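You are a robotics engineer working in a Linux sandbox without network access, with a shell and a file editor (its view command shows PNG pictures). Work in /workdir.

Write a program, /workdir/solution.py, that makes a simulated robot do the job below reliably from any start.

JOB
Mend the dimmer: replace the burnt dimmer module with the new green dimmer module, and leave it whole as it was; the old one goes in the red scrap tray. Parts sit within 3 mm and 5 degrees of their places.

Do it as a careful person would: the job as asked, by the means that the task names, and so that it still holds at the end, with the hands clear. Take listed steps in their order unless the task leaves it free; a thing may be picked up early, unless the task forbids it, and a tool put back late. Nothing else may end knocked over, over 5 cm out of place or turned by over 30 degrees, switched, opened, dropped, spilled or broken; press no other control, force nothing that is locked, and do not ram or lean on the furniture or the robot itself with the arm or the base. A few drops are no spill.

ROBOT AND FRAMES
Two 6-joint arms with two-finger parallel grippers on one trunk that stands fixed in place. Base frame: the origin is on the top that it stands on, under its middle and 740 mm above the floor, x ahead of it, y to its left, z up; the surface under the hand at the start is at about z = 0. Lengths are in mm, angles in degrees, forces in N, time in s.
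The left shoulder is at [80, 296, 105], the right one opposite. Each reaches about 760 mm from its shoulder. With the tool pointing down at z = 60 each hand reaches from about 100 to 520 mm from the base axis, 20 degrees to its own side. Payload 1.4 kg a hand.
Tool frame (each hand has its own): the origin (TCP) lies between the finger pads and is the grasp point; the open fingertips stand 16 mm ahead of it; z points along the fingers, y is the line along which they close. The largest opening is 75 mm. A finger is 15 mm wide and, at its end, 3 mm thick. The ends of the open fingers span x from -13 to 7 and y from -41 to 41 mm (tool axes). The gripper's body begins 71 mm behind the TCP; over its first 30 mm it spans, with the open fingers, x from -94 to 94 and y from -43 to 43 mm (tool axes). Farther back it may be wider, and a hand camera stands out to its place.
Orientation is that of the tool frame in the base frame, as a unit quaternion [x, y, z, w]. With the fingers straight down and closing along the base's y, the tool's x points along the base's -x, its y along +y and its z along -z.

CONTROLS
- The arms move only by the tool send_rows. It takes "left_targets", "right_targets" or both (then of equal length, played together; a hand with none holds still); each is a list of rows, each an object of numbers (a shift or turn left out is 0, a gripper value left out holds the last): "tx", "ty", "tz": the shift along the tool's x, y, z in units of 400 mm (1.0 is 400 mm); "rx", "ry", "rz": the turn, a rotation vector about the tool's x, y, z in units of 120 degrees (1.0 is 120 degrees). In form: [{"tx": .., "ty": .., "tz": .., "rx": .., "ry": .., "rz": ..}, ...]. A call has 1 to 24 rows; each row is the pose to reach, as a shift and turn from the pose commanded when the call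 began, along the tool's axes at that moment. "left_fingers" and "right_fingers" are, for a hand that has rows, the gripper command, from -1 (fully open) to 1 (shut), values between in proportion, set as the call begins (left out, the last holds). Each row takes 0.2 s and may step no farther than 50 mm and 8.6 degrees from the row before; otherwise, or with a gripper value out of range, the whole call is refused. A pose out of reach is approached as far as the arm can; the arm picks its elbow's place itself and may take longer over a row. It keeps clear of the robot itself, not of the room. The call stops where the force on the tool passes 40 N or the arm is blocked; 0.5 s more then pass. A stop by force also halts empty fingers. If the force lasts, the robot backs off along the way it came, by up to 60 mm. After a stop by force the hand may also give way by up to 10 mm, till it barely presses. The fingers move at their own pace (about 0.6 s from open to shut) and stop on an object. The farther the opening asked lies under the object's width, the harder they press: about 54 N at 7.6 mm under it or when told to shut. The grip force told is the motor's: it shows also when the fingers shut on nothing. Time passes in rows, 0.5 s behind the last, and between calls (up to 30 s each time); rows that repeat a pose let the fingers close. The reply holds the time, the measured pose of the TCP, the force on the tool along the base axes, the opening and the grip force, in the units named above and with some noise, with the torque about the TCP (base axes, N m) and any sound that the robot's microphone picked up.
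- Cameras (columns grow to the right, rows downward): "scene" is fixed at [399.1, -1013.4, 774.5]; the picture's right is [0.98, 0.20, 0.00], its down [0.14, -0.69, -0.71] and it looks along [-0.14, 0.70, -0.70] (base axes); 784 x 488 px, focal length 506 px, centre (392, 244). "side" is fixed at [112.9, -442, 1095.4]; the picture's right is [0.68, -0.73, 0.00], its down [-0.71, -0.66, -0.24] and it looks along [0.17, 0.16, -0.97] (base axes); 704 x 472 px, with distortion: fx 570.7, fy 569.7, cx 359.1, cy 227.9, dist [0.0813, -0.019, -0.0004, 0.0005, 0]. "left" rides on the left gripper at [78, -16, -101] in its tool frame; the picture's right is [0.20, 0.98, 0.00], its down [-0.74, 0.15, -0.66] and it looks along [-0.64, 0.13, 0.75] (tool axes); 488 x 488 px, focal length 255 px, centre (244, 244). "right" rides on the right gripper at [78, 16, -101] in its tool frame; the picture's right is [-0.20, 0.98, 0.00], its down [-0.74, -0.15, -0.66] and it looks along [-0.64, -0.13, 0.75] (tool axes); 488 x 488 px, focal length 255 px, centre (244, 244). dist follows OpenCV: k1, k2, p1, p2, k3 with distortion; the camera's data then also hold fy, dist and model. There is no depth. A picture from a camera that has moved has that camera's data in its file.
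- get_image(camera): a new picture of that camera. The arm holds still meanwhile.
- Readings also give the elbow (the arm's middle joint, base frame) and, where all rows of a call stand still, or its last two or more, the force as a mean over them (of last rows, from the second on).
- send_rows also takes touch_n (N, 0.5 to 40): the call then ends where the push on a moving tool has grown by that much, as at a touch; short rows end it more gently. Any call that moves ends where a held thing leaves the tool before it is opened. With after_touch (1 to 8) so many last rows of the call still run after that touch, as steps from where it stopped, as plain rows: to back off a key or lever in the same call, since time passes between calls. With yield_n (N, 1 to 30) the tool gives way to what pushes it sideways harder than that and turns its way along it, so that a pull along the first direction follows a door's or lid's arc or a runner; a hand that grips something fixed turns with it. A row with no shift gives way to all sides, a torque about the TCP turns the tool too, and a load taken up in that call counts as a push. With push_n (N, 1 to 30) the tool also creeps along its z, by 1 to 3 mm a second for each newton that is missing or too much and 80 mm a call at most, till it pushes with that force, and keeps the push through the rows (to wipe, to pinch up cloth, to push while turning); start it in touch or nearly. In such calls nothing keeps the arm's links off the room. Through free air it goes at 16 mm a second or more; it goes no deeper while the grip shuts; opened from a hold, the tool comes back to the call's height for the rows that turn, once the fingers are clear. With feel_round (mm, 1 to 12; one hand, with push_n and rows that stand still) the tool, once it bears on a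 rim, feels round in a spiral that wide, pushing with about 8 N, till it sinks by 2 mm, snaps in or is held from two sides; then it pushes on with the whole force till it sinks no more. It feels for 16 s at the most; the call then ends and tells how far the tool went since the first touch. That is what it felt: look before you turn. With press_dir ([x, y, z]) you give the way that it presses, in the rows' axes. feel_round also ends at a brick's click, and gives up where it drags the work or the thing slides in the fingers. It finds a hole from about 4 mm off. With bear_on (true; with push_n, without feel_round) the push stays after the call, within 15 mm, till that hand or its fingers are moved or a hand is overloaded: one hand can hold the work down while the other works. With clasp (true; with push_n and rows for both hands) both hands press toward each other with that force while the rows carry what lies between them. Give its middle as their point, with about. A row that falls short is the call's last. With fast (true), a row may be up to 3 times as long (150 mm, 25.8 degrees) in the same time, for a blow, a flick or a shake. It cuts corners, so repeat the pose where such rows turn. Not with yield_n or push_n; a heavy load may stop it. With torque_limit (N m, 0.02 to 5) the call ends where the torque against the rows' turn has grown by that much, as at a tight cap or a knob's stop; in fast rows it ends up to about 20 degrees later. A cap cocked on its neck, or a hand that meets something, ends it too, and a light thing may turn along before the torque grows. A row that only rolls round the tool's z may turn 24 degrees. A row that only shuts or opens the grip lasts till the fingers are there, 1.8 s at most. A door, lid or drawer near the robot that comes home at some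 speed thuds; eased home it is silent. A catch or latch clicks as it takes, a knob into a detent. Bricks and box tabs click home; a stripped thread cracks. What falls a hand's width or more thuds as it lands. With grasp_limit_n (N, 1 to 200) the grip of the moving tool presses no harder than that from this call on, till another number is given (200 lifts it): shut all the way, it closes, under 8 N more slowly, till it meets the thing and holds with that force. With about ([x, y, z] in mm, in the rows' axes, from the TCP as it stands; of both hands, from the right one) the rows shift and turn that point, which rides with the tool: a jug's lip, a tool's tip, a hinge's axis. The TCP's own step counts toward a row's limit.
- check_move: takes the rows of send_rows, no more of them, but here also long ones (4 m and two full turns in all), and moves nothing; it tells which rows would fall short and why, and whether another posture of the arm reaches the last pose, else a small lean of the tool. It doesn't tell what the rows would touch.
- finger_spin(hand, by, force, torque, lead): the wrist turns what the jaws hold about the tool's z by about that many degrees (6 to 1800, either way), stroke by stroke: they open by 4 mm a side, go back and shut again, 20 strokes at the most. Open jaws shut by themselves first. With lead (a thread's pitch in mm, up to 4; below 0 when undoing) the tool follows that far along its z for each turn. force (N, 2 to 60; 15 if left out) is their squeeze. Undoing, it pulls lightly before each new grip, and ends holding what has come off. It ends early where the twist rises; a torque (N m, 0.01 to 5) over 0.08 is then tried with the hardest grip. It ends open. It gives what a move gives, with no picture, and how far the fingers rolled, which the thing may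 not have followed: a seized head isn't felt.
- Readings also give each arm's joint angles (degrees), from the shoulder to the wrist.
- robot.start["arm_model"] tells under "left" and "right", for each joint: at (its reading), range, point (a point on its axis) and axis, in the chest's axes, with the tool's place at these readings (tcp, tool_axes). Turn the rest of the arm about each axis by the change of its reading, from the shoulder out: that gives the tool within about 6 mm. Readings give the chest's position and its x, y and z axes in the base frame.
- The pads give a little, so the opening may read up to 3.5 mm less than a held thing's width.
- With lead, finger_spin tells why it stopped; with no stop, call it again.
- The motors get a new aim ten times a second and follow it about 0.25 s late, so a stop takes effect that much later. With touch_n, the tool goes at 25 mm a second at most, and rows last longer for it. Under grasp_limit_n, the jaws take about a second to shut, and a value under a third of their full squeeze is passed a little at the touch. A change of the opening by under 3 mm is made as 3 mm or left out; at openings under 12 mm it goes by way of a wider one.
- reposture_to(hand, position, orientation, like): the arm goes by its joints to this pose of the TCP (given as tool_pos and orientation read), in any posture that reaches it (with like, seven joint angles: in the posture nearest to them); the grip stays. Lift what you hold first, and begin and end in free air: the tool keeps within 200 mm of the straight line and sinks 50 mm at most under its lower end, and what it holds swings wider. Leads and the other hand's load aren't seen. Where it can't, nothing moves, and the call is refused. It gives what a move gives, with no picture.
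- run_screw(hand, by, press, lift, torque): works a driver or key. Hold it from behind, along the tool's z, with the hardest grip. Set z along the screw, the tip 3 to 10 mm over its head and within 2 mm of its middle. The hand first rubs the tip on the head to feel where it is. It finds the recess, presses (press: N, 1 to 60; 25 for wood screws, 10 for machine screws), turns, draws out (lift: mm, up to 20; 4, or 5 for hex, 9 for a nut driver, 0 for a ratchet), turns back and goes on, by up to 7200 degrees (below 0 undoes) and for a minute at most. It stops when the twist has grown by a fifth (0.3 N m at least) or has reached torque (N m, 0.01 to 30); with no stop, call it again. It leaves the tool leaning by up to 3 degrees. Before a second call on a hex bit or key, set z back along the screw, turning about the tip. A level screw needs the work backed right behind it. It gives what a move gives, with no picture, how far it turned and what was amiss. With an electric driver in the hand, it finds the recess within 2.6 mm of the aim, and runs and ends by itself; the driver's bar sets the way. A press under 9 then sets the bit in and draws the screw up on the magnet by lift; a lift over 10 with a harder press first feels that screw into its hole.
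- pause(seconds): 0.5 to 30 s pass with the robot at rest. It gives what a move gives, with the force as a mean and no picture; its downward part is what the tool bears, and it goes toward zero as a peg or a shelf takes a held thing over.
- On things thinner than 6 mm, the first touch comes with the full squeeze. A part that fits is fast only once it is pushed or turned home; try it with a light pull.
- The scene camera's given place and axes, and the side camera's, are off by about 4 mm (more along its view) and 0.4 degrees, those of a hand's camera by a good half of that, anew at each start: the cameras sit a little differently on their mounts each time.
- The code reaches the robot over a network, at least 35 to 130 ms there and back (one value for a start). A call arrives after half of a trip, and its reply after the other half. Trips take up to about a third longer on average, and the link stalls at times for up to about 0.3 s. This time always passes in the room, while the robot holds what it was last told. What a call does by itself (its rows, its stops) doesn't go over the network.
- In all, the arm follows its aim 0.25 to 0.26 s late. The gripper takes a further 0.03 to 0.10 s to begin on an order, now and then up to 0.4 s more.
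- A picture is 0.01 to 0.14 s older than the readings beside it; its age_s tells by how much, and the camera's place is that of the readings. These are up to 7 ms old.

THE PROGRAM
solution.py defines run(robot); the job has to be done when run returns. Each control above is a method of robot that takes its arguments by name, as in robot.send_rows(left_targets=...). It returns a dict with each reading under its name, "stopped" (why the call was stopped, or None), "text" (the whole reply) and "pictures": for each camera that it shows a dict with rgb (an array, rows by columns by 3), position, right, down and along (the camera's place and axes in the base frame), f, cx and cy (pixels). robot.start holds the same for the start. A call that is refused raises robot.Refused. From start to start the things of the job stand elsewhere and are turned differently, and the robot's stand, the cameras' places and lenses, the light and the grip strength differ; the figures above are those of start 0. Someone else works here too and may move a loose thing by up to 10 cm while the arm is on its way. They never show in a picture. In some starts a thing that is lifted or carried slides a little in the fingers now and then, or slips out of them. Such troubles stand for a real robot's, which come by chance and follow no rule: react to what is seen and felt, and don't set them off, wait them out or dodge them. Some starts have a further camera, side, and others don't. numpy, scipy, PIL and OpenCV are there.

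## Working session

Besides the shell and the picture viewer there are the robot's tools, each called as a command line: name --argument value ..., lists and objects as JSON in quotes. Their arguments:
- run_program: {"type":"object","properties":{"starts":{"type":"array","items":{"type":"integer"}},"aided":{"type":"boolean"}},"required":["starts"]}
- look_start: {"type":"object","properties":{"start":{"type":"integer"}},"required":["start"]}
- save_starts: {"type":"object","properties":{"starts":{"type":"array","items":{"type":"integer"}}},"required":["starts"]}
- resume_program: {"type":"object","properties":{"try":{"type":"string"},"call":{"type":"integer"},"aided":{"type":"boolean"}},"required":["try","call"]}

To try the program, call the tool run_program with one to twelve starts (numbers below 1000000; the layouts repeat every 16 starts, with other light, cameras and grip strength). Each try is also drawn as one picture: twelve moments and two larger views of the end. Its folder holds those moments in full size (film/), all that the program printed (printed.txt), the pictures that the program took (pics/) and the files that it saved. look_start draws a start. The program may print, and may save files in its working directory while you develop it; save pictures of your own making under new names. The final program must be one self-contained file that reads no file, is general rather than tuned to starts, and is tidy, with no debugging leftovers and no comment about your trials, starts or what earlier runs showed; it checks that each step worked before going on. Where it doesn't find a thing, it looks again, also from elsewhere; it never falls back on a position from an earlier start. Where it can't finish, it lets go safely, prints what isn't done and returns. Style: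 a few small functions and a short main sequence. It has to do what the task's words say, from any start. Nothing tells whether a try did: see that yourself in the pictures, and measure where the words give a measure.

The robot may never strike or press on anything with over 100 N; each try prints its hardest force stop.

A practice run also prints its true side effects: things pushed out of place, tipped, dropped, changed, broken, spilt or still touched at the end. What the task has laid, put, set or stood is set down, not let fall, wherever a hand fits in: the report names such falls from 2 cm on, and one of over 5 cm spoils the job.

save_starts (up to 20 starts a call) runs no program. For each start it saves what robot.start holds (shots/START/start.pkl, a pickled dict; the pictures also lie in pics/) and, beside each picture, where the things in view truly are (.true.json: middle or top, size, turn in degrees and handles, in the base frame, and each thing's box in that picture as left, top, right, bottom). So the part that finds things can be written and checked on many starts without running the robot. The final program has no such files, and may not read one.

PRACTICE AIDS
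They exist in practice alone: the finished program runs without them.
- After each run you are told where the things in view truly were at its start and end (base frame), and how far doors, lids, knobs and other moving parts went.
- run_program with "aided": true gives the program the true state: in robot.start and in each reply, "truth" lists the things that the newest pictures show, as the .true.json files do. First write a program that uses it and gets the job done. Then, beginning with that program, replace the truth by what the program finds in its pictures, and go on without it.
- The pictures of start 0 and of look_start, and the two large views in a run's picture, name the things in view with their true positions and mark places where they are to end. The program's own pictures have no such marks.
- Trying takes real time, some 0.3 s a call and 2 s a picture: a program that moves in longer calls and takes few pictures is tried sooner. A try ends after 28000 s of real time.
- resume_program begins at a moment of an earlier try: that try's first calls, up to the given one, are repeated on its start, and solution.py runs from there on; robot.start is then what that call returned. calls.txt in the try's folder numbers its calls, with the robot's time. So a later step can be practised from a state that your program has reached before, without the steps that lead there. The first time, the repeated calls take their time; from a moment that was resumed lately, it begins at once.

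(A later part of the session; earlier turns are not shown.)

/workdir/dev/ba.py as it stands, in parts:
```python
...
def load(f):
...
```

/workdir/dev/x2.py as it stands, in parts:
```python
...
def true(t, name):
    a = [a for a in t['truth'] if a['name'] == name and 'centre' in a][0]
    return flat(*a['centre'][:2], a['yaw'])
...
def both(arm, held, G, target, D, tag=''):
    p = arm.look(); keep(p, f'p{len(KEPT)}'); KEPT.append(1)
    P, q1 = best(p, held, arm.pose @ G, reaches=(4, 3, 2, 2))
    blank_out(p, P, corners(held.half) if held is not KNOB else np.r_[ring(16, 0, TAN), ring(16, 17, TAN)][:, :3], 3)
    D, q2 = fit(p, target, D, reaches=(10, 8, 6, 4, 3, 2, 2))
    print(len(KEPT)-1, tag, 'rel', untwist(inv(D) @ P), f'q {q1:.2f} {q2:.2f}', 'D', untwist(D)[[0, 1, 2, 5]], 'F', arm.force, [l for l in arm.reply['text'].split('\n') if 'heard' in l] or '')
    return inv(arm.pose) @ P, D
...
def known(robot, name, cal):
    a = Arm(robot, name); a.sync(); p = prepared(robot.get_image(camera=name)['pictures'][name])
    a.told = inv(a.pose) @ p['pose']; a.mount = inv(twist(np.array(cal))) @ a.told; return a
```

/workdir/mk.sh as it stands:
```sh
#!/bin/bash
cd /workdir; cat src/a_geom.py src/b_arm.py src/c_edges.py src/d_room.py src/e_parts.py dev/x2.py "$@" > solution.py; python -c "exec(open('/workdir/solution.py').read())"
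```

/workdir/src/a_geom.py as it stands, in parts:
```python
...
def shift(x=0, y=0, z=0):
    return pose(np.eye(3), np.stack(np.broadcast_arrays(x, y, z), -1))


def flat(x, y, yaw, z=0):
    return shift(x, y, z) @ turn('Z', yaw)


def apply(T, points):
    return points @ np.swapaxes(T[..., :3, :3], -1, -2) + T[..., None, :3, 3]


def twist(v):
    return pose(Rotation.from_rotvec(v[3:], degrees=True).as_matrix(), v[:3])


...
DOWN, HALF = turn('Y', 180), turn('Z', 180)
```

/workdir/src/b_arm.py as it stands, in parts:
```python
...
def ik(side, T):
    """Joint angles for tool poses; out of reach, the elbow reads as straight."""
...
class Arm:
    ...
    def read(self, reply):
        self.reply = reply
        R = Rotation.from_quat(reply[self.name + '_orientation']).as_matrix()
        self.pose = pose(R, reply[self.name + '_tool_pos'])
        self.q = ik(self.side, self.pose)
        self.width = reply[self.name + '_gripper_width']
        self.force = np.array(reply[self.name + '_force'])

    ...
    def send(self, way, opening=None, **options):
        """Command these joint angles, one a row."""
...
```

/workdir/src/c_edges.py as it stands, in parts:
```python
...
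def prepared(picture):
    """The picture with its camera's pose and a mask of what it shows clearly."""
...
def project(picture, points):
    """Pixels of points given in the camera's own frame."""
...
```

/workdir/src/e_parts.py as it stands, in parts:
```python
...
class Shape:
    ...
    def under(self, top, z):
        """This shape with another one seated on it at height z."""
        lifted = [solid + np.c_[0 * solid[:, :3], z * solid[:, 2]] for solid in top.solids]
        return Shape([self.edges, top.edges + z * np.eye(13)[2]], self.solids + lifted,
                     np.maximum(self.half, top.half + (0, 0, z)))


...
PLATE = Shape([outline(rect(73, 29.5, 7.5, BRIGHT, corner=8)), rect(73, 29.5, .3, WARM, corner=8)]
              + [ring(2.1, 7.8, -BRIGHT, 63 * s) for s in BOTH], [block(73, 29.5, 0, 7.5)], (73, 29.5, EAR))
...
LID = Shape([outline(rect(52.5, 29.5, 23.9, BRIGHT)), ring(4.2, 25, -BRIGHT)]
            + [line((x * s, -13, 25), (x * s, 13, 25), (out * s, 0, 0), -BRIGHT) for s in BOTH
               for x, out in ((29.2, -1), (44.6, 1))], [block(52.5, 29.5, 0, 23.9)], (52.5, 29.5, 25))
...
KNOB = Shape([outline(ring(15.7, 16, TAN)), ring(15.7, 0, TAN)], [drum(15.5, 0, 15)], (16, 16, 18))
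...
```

```bash
cd /workdir; cat runs/022_start12/printed.txt | cut -c1-330 | sed 's/| green module[^|]*//; s/| burnt.*//'
```

```text
calibrated True [-0.26  1.35  4.69 -0.12 -0.01  0.05]
pick 1.0
in hand 1.0 [-0.94  0.05 21.96 -0.06 -0.1   0.12]
0.7422222222222222
0 high rel [-1.21  0.57 72.03  0.4  -1.45  0.57] q 0.97 1.00 D [305.23 -81.55   3.09 -33.43] F [-0.8 -1.1 -0.8] 
1 (2, 0) 50 rel [-0.56  0.54 48.88 -0.39  0.25  0.58] q 1.00 1.00 D [306.89 -82.36   2.84 -33.69] F [-0.5  0.   0.2] 
2 (2, 0) 47 rel [ 1.93  0.7  46.73 -0.55  0.    0.24] q 0.97 1.00 D [307.43 -82.82   3.3  -33.75] F [1.5 1.  0.4] 
3 touch rel [ 1.55 -0.26 42.23 -0.5   0.2   0.18] q 1.00 1.00 D [307.3  -82.49   3.29 -33.69] F [1.6 1.2 1.6] 
       base [308. -87.   6.] y-32.0 t0 | cover [308. -87.  21.] y-32.0 t0 | knob [309. -88.  52.] y-34.0 t1 
felt t 422.6 p [308.4  -83.8   67.5    3.61   2.21 -33.63] F [-0.5 -0.9  8.5] w 31.0 ['the right tool went since the first touch: [0.3, -0.1, 0.0]', 'stops so far: 1']
4 felt rel [ 1.19  0.81 42.12  1.7   1.86 -0.32] q 0.97 0.99 D [307.3  -82.24   2.51 -33.44] F [-0.5 -0.9  8.5] 
       base [308. -87.   6.] y-32.0 t0 | cover [308. -87.  21.] y-32.0 t0 | knob [309. -87.  52.] y-34.0 t4 
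5 up rel [ 1.24  0.85 52.08  1.72  2.22 -0.35] q 0.97 1.00 D [305.9  -81.44   4.14 -33.45] F [ 0.  -0.7 -1.8] 
       base [308. -87.   6.] y-32.0 t0 | cover [308. -87.  21.] y-32.0 t0 | knob [309. -87.  62.] y-34.0 t4 
6 (0, -2) 50 rel [ 0.36 -2.44 51.46  0.1   0.4   0.2 ] q 1.00 0.99 D [305.68 -81.54   3.19 -33.35] F [-0.3 -0.8 -1. ] 
7 (0, -2) 47 rel [-0.67 -2.84 45.9  -0.14  0.12 -0.09] q 1.00 0.99 D [305.99 -81.27   2.83 -33.35] F [-0.1  0.   0.6] 
8 touch rel [-1.15 -4.14 42.22 -0.63  0.5  -0.01] q 1.00 0.99 D [306.51 -82.06   2.67 -33.44] F [-0.7  0.9  4.8] 
       base [308. -87.   6.] y-32.0 t0 | cover [308. -87.  21.] y-32.0 t0 | knob [305. -89.  52.] y-34.0 t0 
felt t 446.9 p [303.9  -85.5   67.4    1.04   0.46 -32.74] F [1.2 0.3 9.3] w 31.0 ['the right tool went since the first touch: [0.1, 0.6, -0.1]', 'stops so far: 1']
9 felt rel [-1.56 -3.37 42.37  0.09  0.83  0.79] q 1.00 0.99 D [307.25 -82.91   2.11 -33.6 ] F [1.2 0.3 9.3] 
       base [308. -87.   6.] y-32.0 t0 | cover [308. -87.  21.] y-32.0 t0 | knob [305. -89.  52.] y-33.0 t1 
10 up rel [-1.43 -3.66 53.08 -0.1   1.12  0.78] q 1.00 0.99 D [305.92 -82.05   3.69 -33.55] F [-0.1  0.5 -2.4] 
       base [308. -87.   6.] y-32.0 t0 | cover [308. -87.  21.] y-32.0 t0 | knob [305. -89.  63.] y-33.0 t1 
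11 (-2, 2) 50 rel [-0.25  2.42 49.84  0.29 -0.03 -0.01] q 1.00 0.99 D [305.98 -81.21   2.91 -33.44] F [-0.7 -0.7  0.2] 
12 (-2, 2) 47 rel [-2.39  2.64 46.55 -0.23  0.36  0.1 ] q 0.97 0.99 D [306.01 -81.32   2.53 -33.39] F [-0.6 -1.  -0.4] 
13 touch rel [-1.05 -0.05 41.06 -0.24 -0.39 -0.13] q 0.95 0.99 D [306.25 -81.81   3.12 -33.45] F [2.3 0.6 0.6] 
       base [308. -87.   6.] y-32.0 t0 | cover [308. -87.  21.] y-32.0 t0 | knob [307. -86.  50.] y-34.0 t2 
felt t 471.7 p [305.7  -81.3   59.5    0.35  -0.93 -32.41] F [-1.8 -2.2  9.7] w 31.0 ['the right tool went since the first touch: [0.0, 0.3, -0.2]', 'stops so far: 1']
14 felt rel [-0.09  0.29 34.86  0.11 -0.44  0.99] q 0.97 0.99 D [306.45 -81.54   1.93 -33.53] F [-1.8 -2.2  9.7] 
       base [307. -86.   6.] y-32.0 t0 | cover [307. -86.  21.] y-32.0 t0 | knob [307. -86.  44.] y-33.0 t2 
15 up rel [-0.35 -0.24 46.49 -0.04 -0.33  1.  ] q 0.97 0.99 D [305.38 -81.4    3.41 -33.49] F [-0.9 -1.  -1.2] 
       base [307. -86.   6.] y-32.0 t0 | cover [307. -86.  21.] y-32.0 t0 | knob [307. -86.  56.] y-33.0 t1 
16 (0, 0) 50 rel [-1.17 -0.98 49.63 -0.24 -0.01  0.27] q 1.00 0.99 D [305.75 -81.76   3.36 -33.66] F [-0.2  0.5 -0.6] 
17 (0, 0) 47 rel [-2.02 -1.05 48.15 -0.15  0.54 -0.03] q 1.00 0.99 D [306.18 -81.67   2.87 -33.68] F [0.3 0.  0.7] 
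18 touch rel [-1.17 -3.91 42.38 -0.95  0.4  -0.04] q 1.00 0.99 D [306.45 -82.07   2.47 -33.6 ] F [0.5 0.7 5.2] 
       base [307. -86.   6.] y-32.0 t0 | cover [307. -86.  21.] y-32.0 t0 | knob [304. -88.  52.] y-34.0 t1 
felt t 495.8 p [304.   -84.    67.5    0.93  -0.   -33.83] F [0.3 0.5 9.7] w 31.0 ['the right tool went since the first touch: [0.5, 0.2, -0.1]', 'stops so far: 1']
19 felt rel [-1.29 -2.72 42.58  0.41  1.04 -0.43] q 0.97 0.99 D [306.77 -82.08   2.38 -33.53] F [0.3 0.5 9.7] 
       base [307. -86.   6.] y-32.0 t0 | cover [307. -86.  21.] y-32.0 t0 | knob [305. -88.  52.] y-34.0 t1 
20 up rel [-0.6  -2.16 54.04  0.72  0.89 -0.42] q 1.00 0.99 D [305.43 -81.1    3.77 -33.47] F [ 0.8  0.8 -1.5] 
       base [307. -86.   6.] y-32.0 t0 | cover [307. -86.  21.] y-32.0 t0 | knob [306. -87.  64.] y-34.0 t1 
```

```bash
cd /workdir; tail -1 runs/022_start12/calls.txt; cat > dev/e17.py <<'EOF'
BODY = PLATE.under(LID, 8)
def peck(R, C, rise=10, back=(1, 2, 2, 2, 2, 2), pace=3):
    high, mid, low = (ik(R.side, shift(z=z) @ C) for z in (rise + 12, rise, 0))
    way = np.where(low - mid > -.02, 1, -1)
    rows = [ik(R.side, shift(z=rise) @ R.aim), high - way * back, high - way * back] + list(np.linspace(high - way * back, mid, 5)[1:]) + [mid]
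    rows += list(np.linspace(mid, low, int(rise / pace) + 2)[1:]) + [low] * 2
    R.send(rows)
def run(robot):
    R = known(robot, 'right', [-0.26, 1.35, 4.69, -0.12, -0.01, 0.05])
    D = flat(305.4, -81.1, -33.5, 3.7); G = twist(np.array([-0.94, 0.05, 21.96, -0.06, -0.1, 0.12])) @ inv(DOWN)
    G, D = both(R, KNOB, G, BODY, D, 'high')
    for goal in ((0, 0), (4, -3), (-3, 5)):
        C = D @ shift(*goal, 48) @ inv(G)
        for i in range(7):
            peck(R, C); G, D = both(R, KNOB, G, BODY, D, f'{goal}')
            C = D @ shift(*goal, 48) @ inv(G) @ inv(R.pose) @ C
EOF
./mk.sh dev/e17.py
```

```text
456 498.4 s get_image
```

resume_program --try "022_start12" --call 456 --aided true

```text
start 12: the program ran to its end; ended at 575 s after 45 calls; force stops 0; side effects: dim knob is still touched; picture: runs/023_start12/film.png
truly, at the start (base frame, mm): dimmer base middle [313.0, -82.0, 6.0], turned -32.0 degrees; green dimmer module middle [258.0, -452.0, 20.0], turned -61.0 degrees; dimmer cover middle [313.0, -82.0, 21.0], turned -32.0 degrees; dimmer knob middle [313.0, -82.0, 43.0], turned -32.0 degrees; red scrap tray top [344.0, 306.0, 4.0], turned -51.0 degrees; scrap tray middle [344.0, 306.0, 15.0], turned -51.0 degrees; masking tape middle [698.0, 290.0, 13.0], turned -6.0 degrees; leaflet middle [591.0, -30.0, 133.0], turned -104.0 degrees; bench bin middle [718.0, 470.0, 30.0], turned -92.0 degrees; bench bin middle [718.0, -530.0, 30.0], turned -88.0 degrees
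truly, at the end (base frame, mm): dimmer base middle [307.0, -86.0, 6.0], turned -32.0 degrees; dimmer cover middle [307.0, -86.0, 21.0], turned -32.0 degrees; dimmer knob middle [308.0, -80.0, 58.0], turned -34.0 degrees; burnt dimmer module middle [229.0, -330.0, 20.0], turned -30.0 degrees; red scrap tray top [344.0, 306.0, 4.0], turned -51.0 degrees; scrap tray middle [344.0, 306.0, 15.0], turned -51.0 degrees; leaflet middle [591.0, -30.0, 133.0], turned -104.0 degrees
63 -0.65 -0.36] q 1.00 0.99 D [305.68 -80.76   3.38 -33.46] F [1.6 0.4 1.3] 
1 (0, 0) rel [ 2.6  -0.35 53.26 -0.02 -0.72  0.35] q 0.92 0.99 D [305.49 -80.28   2.93 -33.47] F [ 0.  -0.2  1.1] 
2 (0, 0) rel [ 0.23 -0.43 47.88 -0.22  0.26  0.16] q 1.00 0.99 D [305.16 -80.19   3.17 -33.44] F [0.8 0.3 0.8] 
3 (0, 0) rel [-0.46 -0.53 48.52  0.12  0.18 -0.38] q 0.97 0.99 D [305.24 -80.22   2.88 -33.38] F [0.2 0.5 0.8] 
4 (0, 0) rel [ 0.12  1.13 48.17 -0.23  0.28  0.17] q 0.97 1.00 D [305.25 -80.15   3.   -33.35] F [ 0.2 -0.2  0.6] 
5 (0, 0) rel [-0.02 -0.74 48.77  0.66  0.   -0.14] q 0.97 1.00 D [305.47 -80.43   3.07 -33.41] F [ 0.5  0.  -0.1] 
6 (0, 0) rel [ 1.08  0.03 46.49 -0.59  0.23  0.07] q 0.97 0.99 D [305.25 -80.12   3.06 -33.4 ] F [ 0.1 -1.   0.7] 
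7 (0, 0) rel [-1.11 -0.15 48.1  -0.25 -0.12 -0.2 ] q 0.97 0.99 D [305.19 -80.28   3.03 -33.4 ] F [ 0.  -1.2  0.8] 
8 (4, -3) rel [ 5.44 -4.4  54.94  0.62 -1.48  0.22] q 0.97 0.99 D [305.43 -80.12   3.1  -33.35] F [0.2 0.5 1. ] 
9 (4, -3) rel [ 4.75 -3.03 45.77 -0.15  0.09 -0.04] q 1.00 1.00 D [305.15 -80.13   3.02 -33.37] F [0.4 0.1 0.5] 
10 (4, -3) rel [ 3.97 -2.77 47.2  -0.04  0.12  0.05] q 0.97 1.00 D [305.26 -80.24   3.19 -33.38] F [ 0.6 -0.1  0.7] 
11 (4, -3) rel [ 3.63 -1.99 49.22 -0.18  0.13  0.05] q 0.97 1.00 D [305.4  -80.03   3.18 -33.33] F [ 0.2 -1.   1.3] 
12 (4, -3) rel [ 4.56 -3.17 47.97  0.08  0.01 -0.05] q 0.97 1.00 D [305.52 -79.99   3.24 -33.35] F [-1.1 -0.6  1.3] 
13 (4, -3) rel [ 3.87 -3.73 48.15  0.07 -0.1   0.24] q 0.97 0.99 D [305.3  -80.11   3.14 -33.38] F [-0.3 -0.6  1.3] 
14 (4, -3) rel [ 3.49 -2.32 48.57  0.21  0.23 -0.25] q 1.00 1.00 D [305.63 -80.15   3.1  -33.37] F [-0.7  0.   0.1] 
15 (-3, 5) rel [ 0.38  4.62 53.15  0.43 -0.86  0.12] q 0.89 0.99 D [305.08 -79.99   3.07 -33.4 ] F [ 0.9 -0.3  0.8] 
16 (-3, 5) rel [-3.68  4.92 49.21 -0.13 -0.04  0.19] q 1.00 0.99 D [305.22 -80.28   2.64 -33.41] F [ 0.  -0.2  1.9] 
17 (-3, 5) rel [-2.72  4.58 46.55  0.02  0.17  0.05] q 1.00 0.99 D [305.39 -80.15   2.95 -33.39] F [ 0.1 -0.1 -0.6] 
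18 (-3, 5) rel [-3.28  4.77 48.42  0.08 -0.18  0.03] q 1.00 0.99 D [305.23 -80.02   2.86 -33.35] F [0.7 0.4 0.3] 
19 (-3, 5) rel [-3.12  6.12 48.47  0.16  0.09  0.03] q 0.95 1.00 D [305.12 -80.09   2.86 -33.4 ] F [0.1 0.2 0.4] 
20 (-3, 5) rel [-2.88  5.47 47.86  0.08  0.06  0.  ] q 0.95 0.99 D [305.32 -80.73   2.7  -33.47] F [-0.2 -0.9  0. ] 
21 (-3, 5) rel [-2.59  4.91 48.16 -0.5   0.01 -0.04] q 1.00 1.00 D [305.25 -80.22   2.85 -33.36] F [-0.5 -0.8  0.3]
```

```bash
cd /workdir; python - <<'EOF'
import cv2,numpy as np
ims=[]
for s in (0,1,2,4,7,9,13,14,19,22,27,31):
    im=cv2.imread(f'shots/{s}/pics/000_scene.png'); im=cv2.resize(im,None,fx=.8,fy=.8,interpolation=cv2.INTER_AREA); cv2.putText(im,str(s),(5,20),0,.7,(0,255,255),2); ims.append(im)
cv2.imwrite('v/m.png',np.vstack([np.hstack(ims[i:i+3]) for i in range(0,12,3)]))
EOF
ls shots/0/pics; python -c "
import json;print(json.dumps(json.load(open('/workdir/shots/0/pics/000_scene.true.json')))[:2500])"
```

```text
000_left.json
000_left.png
000_left.true.json
000_right.json
000_right.png
000_right.true.json
000_scene.json
000_scene.png
000_scene.true.json
000_side.json
000_side.png
000_side.true.json
{"time_s": 0.0, "things": [{"name": "dimmer base", "centre": [454.0, -552.0, 6.0], "size": [146.0, 59.0, 12.0], "yaw": -72.0, "tilt": 0, "foot_top_z": [0.0, 12.0], "box": [455, 345, 508, 428]}, {"name": "green dimmer module", "centre": [275.0, -348.0, 20.0], "size": [58.0, 38.0, 39.0], "yaw": -43.0, "tilt": 0, "foot_top_z": [0.0, 39.0], "box": [383, 262, 415, 293]}, {"name": "dimmer cover", "centre": [454.0, -552.0, 21.0], "size": [105.0, 59.0, 25.0], "yaw": -72.0, "tilt": 0, "foot_top_z": [8.0, 33.0], "box": [457, 347, 508, 414]}, {"name": "dimmer knob", "centre": [454.0, -552.0, 43.0], "size": [32.0, 32.0, 18.0], "yaw":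 -72.0, "tilt": 0, "foot_top_z": [34.0, 52.0], "box": [473, 361, 494, 383]}, {"name": "red scrap tray", "top": [175.0, -8.0, 4.0], "size": [116.0, 86.0], "yaw": -15.0}, {"name": "masking tape", "centre": [359.0, 274.0, 13.0], "size": [112.0, 112.0, 25.0], "yaw": 39.0, "tilt": 0, "foot_top_z": [0.0, 25.0], "box": [450, 106, 486, 134]}, {"name": "bench bin", "centre": [246.0, 416.0, 30.0], "size": [160.0, 120.0, 60.0], "yaw": -47.0, "tilt": 0, "foot_top_z": [0.0, 60.0], "box": [407, 62, 466, 110]}, {"name": "scrap tray", "centre": [175.0, -8.0, 15.0], "size": [130.0, 100.0, 30.0], "yaw": -15.0, "tilt": 0, "foot_top_z": [0.0, 30.0], "box": [354, 148, 417, 193]}, {"name": "leaflet", "centre": [530.0, -25.0, 133.0], "size": [420.0, 193.0, 265.0], "yaw": -60.0, "tilt": 0, "foot_top_z": [0.0, 265.0], "box": [457, 50, 645, 267]}, {"name": "bench bin", "centre": [69.0, 593.0, 30.0], "size": [160.0, 120.0, 60.0], "yaw": -43.0, "tilt": 0, "foot_top_z": [0.0, 60.0], "box": [364, 35, 422, 77]}]}
```

View /workdir/v/m.png

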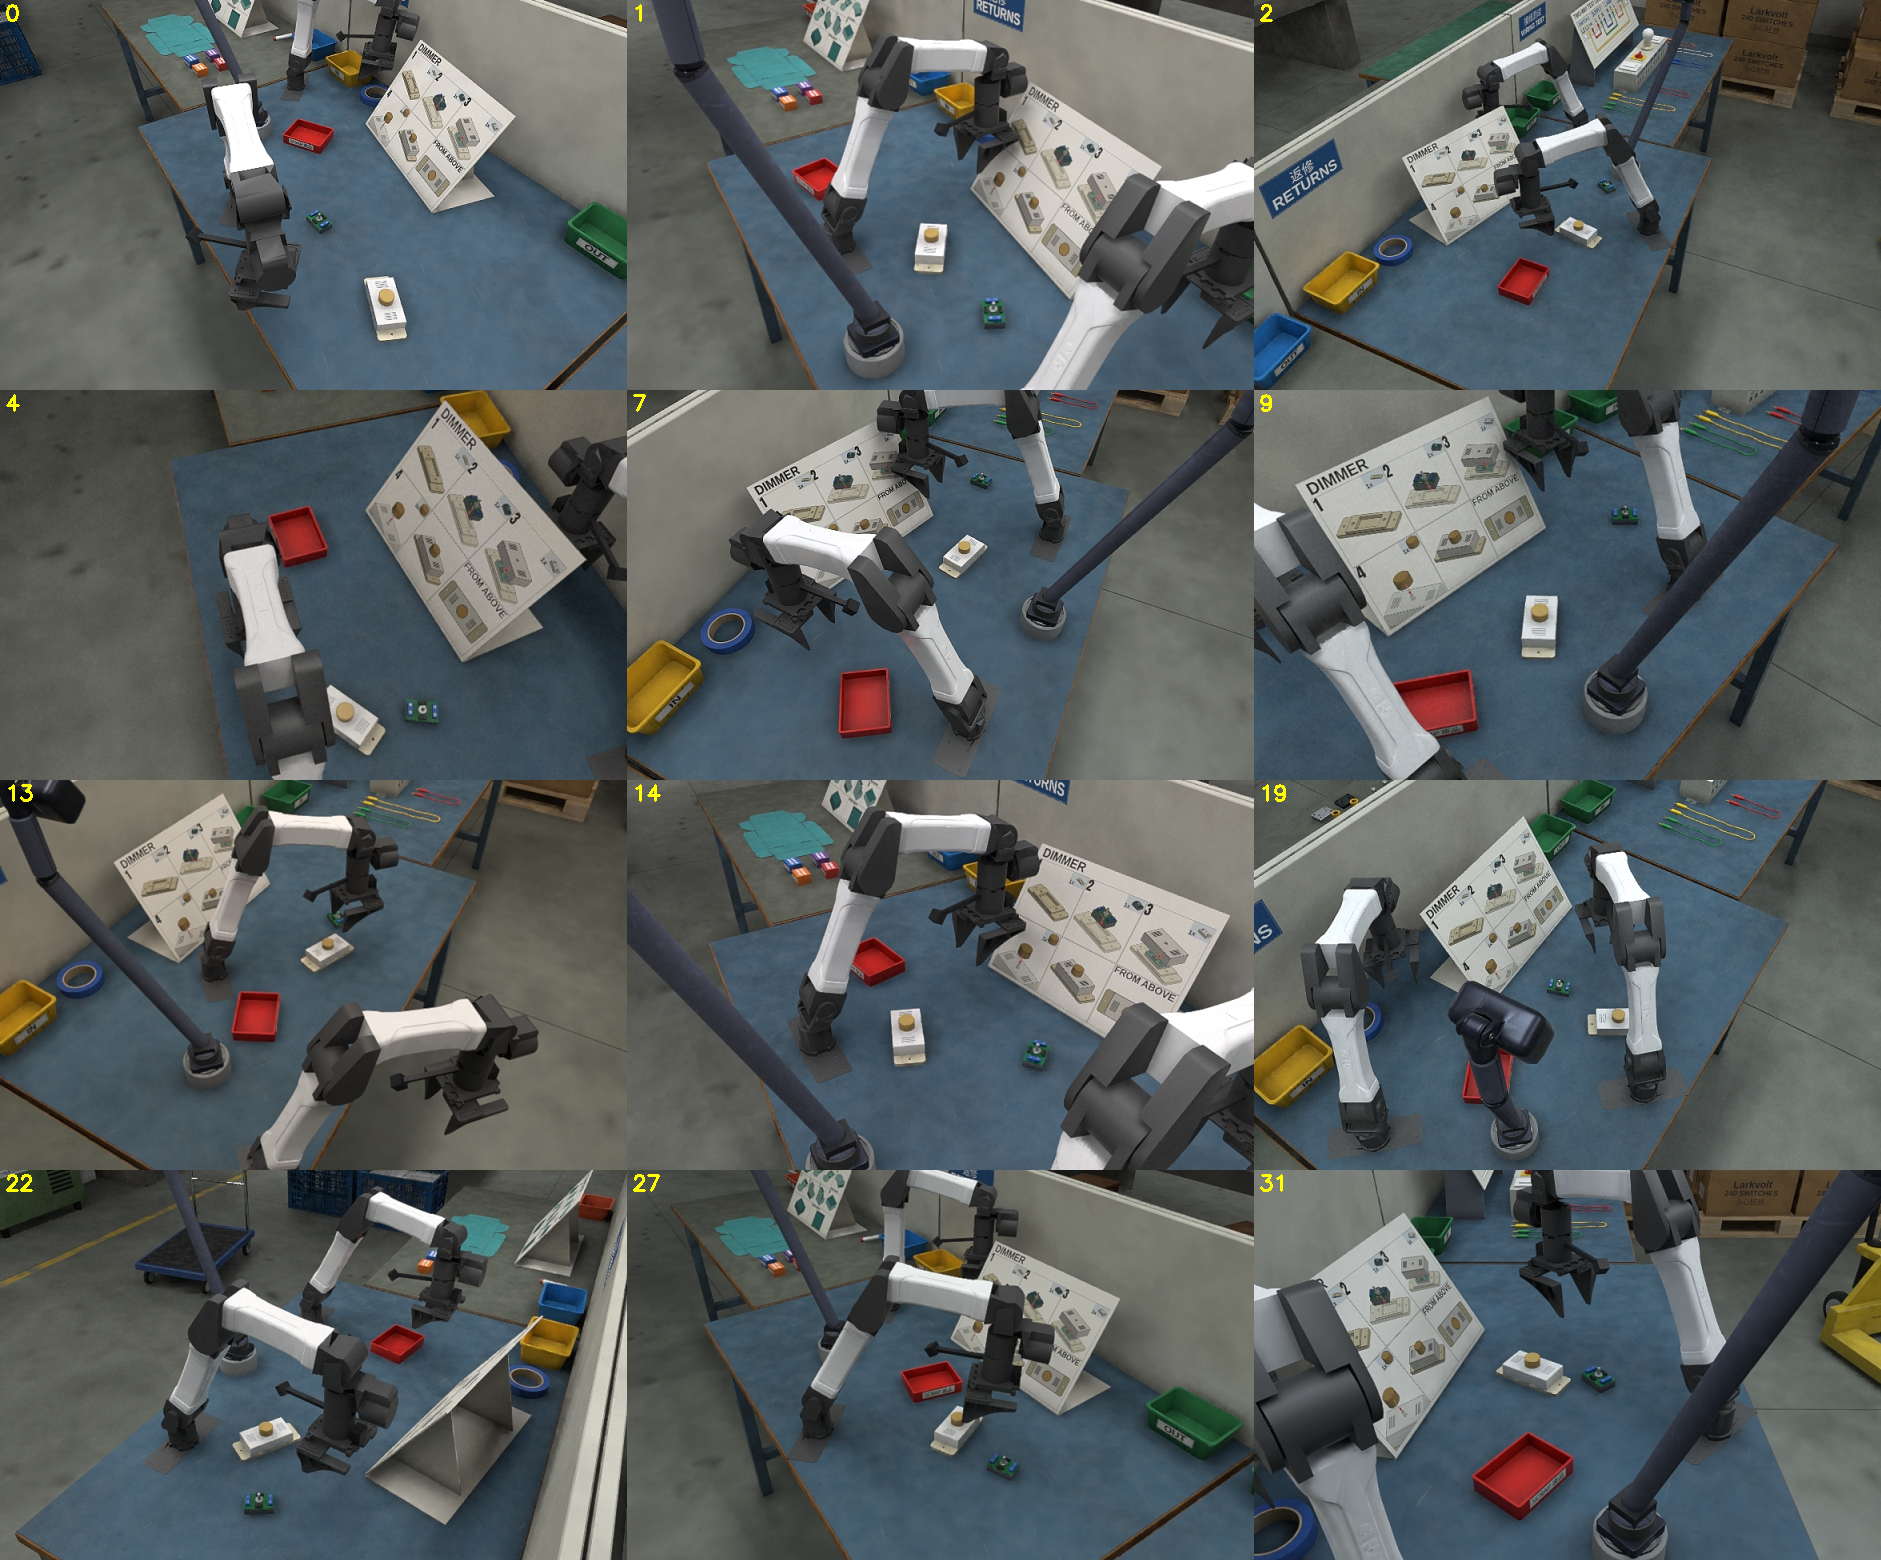

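```bash
cd /workdir; cat > dev/t16.py <<'EOF'
exec(open('/workdir/dev/ba.py').read()); exec(open('/workdir/src/d_room.py').read())
import json,glob
S=sorted(int(p.split('/')[-1]) for p in glob.glob('/workdir/shots/*'))
def truth(s):
    out={}
    for f in glob.glob(f'/workdir/shots/{s}/pics/*.true.json'):
        for t in json.load(open(f))['things']:
            if 'centre' in t: out[t['name']]=flat(*t['centre'][:2],t['yaw'])
    return out
def grid(a,b,z,n=7): return np.array([(x,y,z) for x in np.linspace(-a,a,n) for y in np.linspace(-b,b,n)])
if __name__=='__main__':
  rows={}
  for s in S:
    d=pickle.load(open(f'/workdir/shots/{s}/start.pkl','rb')); t=truth(s)
    for cam in ('scene','side'):
        if cam not in d['pictures']: continue
        p=prepared(d['pictures'][cam]); L=np.log(p['smooth']+4)
        def at(T,P):
            uv=project(p,apply(inv(p['pose'])@T,P)); ok=(uv>0).all(1)&(uv<np.array(L.shape[1::-1])-1).all(1); uv=uv[ok].round().astype(int); return L[uv[:,1],uv[:,0]]
        B=at(shift(300,0),grid(200,500,0,25)); B=B[B[:,2]-B[:,0]>.25]; b=np.median(B,0)
        rows.setdefault('bench abs',[]).append([b[0]-b[2],b[1]-(b[0]+b[2])/2,b.mean()])
        for n,k,P in (('knob','dimmer knob',grid(6,6,52)),('cover','dimmer base',np.r_[grid(45,0,33)+(0,22,0),grid(45,0,33)-(0,22,0)]),('ear','dimmer base',np.r_[grid(2,20,8)+(64,0,0),grid(2,20,8)-(64,0,0)]),('tray','scrap tray',grid(55,40,25)),('green','green dimmer module',np.r_[grid(5,14,18,4)+(12,0,0),grid(5,14,18,4)-(12,0,0)]),('leaflet','leaflet',grid(190,0,100)+(0,-46,0))):
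            if k in t:
                v=at(t[k],P)-b
                if len(v)>5: v=np.median(v,0); rows.setdefault(n,[]).append([v[0]-v[2],v[1]-(v[0]+v[2])/2,v.mean()])
  for n,r in rows.items(): print(n,len(r)); print(np.percentile(r,[2,10,50,90,98],axis=0).T)
EOF
python dev/t16.py
```

```text
bench abs 72
[[-0.5  -0.46 -0.39 -0.33 -0.32]
 [ 0.03  0.03  0.05  0.06  0.07]
 [ 4.31  4.37  4.47  4.57  4.61]]
knob 72
[[ 0.25  0.79  1.    1.1   1.12]
 [-0.05  0.04  0.1   0.12  0.13]
 [ 0.05  0.41  0.48  0.58  0.8 ]]
cover 72
[[ 0.16  0.36  0.39  0.43  0.5 ]
 [-0.08 -0.06 -0.05 -0.04 -0.02]
 [ 0.1   0.46  0.85  0.92  0.96]]
ear 72
[[ 0.25  0.4   0.52  0.56  0.58]
 [-0.07 -0.04 -0.01  0.    0.01]
 [-0.14  0.15  0.67  0.75  0.83]]
tray 72
[[ 0.67  1.05  1.39  1.86  1.98]
 [-0.74 -0.71 -0.52 -0.39 -0.19]
 [-0.55 -0.48 -0.16  0.05  0.2 ]]
green 72
[[-0.19 -0.07  0.09  0.23  0.36]
 [-0.04  0.01  0.24  0.43  0.49]
 [-0.52 -0.35 -0.13  0.08  0.53]]
leaflet 72
[[ 0.39  0.41  0.44  0.47  0.48]
 [-0.06 -0.04 -0.04 -0.03 -0.02]
 [ 0.54  0.6   0.7   0.75  0.78]]
```

```bash
cd /workdir; cat > dev/t17.py <<'EOF'
exec(open('/workdir/dev/t16.py').read().split("if __name__")[0])
BENCH, PALE, OCHRE, RED, LEAF, DARK, OTHER = (1 << k for k in range(7))
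def colours(picture):
    r, g, b = np.log(picture['smooth'] + 4).transpose(2, 0, 1)
    warm, green, light = r - b, g - (r + b) / 2, (r + g + b) / 3
    blue = (abs(warm + .42) < .25) & (abs(green - .05) < .08)
    light = light - (np.median(light[blue]) if blue.any() else 4.4)
    return np.select([green > .19, (warm > .4) & (green < -.15), light < -.65, blue, (abs(warm - .65) < .3) & (green > .04), (abs(warm - .05) < .25) & (light > .3)],
                     [LEAF, RED, DARK, BENCH, OCHRE, PALE], OTHER).astype('u1')
pal=np.zeros((256,3),'u1')
for k,c in ((BENCH,(160,90,40)),(PALE,(255,255,255)),(OCHRE,(0,180,255)),(RED,(0,0,255)),(LEAF,(0,255,0)),(DARK,(20,20,20)),(OTHER,(128,128,128))): pal[k]=c
ims=[]
for s in (0,13,22,19):
    d=pickle.load(open(f'/workdir/shots/{s}/start.pkl','rb'))
    ims.append(np.hstack([pal[colours(prepared(d['pictures'][c]))] for c in ('scene','left','right')]))
ims.append(np.hstack([pal[colours(load(f)[2])] for f in ('021_start12/p31','019_start12/p0','022_start12/p0')]+[np.zeros((488,296,3),'u1')]))
cv2.imwrite('/workdir/v/m.png',cv2.resize(np.vstack(ims),None,fx=.75,fy=.75,interpolation=cv2.INTER_AREA))
EOF
python dev/t17.py
```

```text
(no output)
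```

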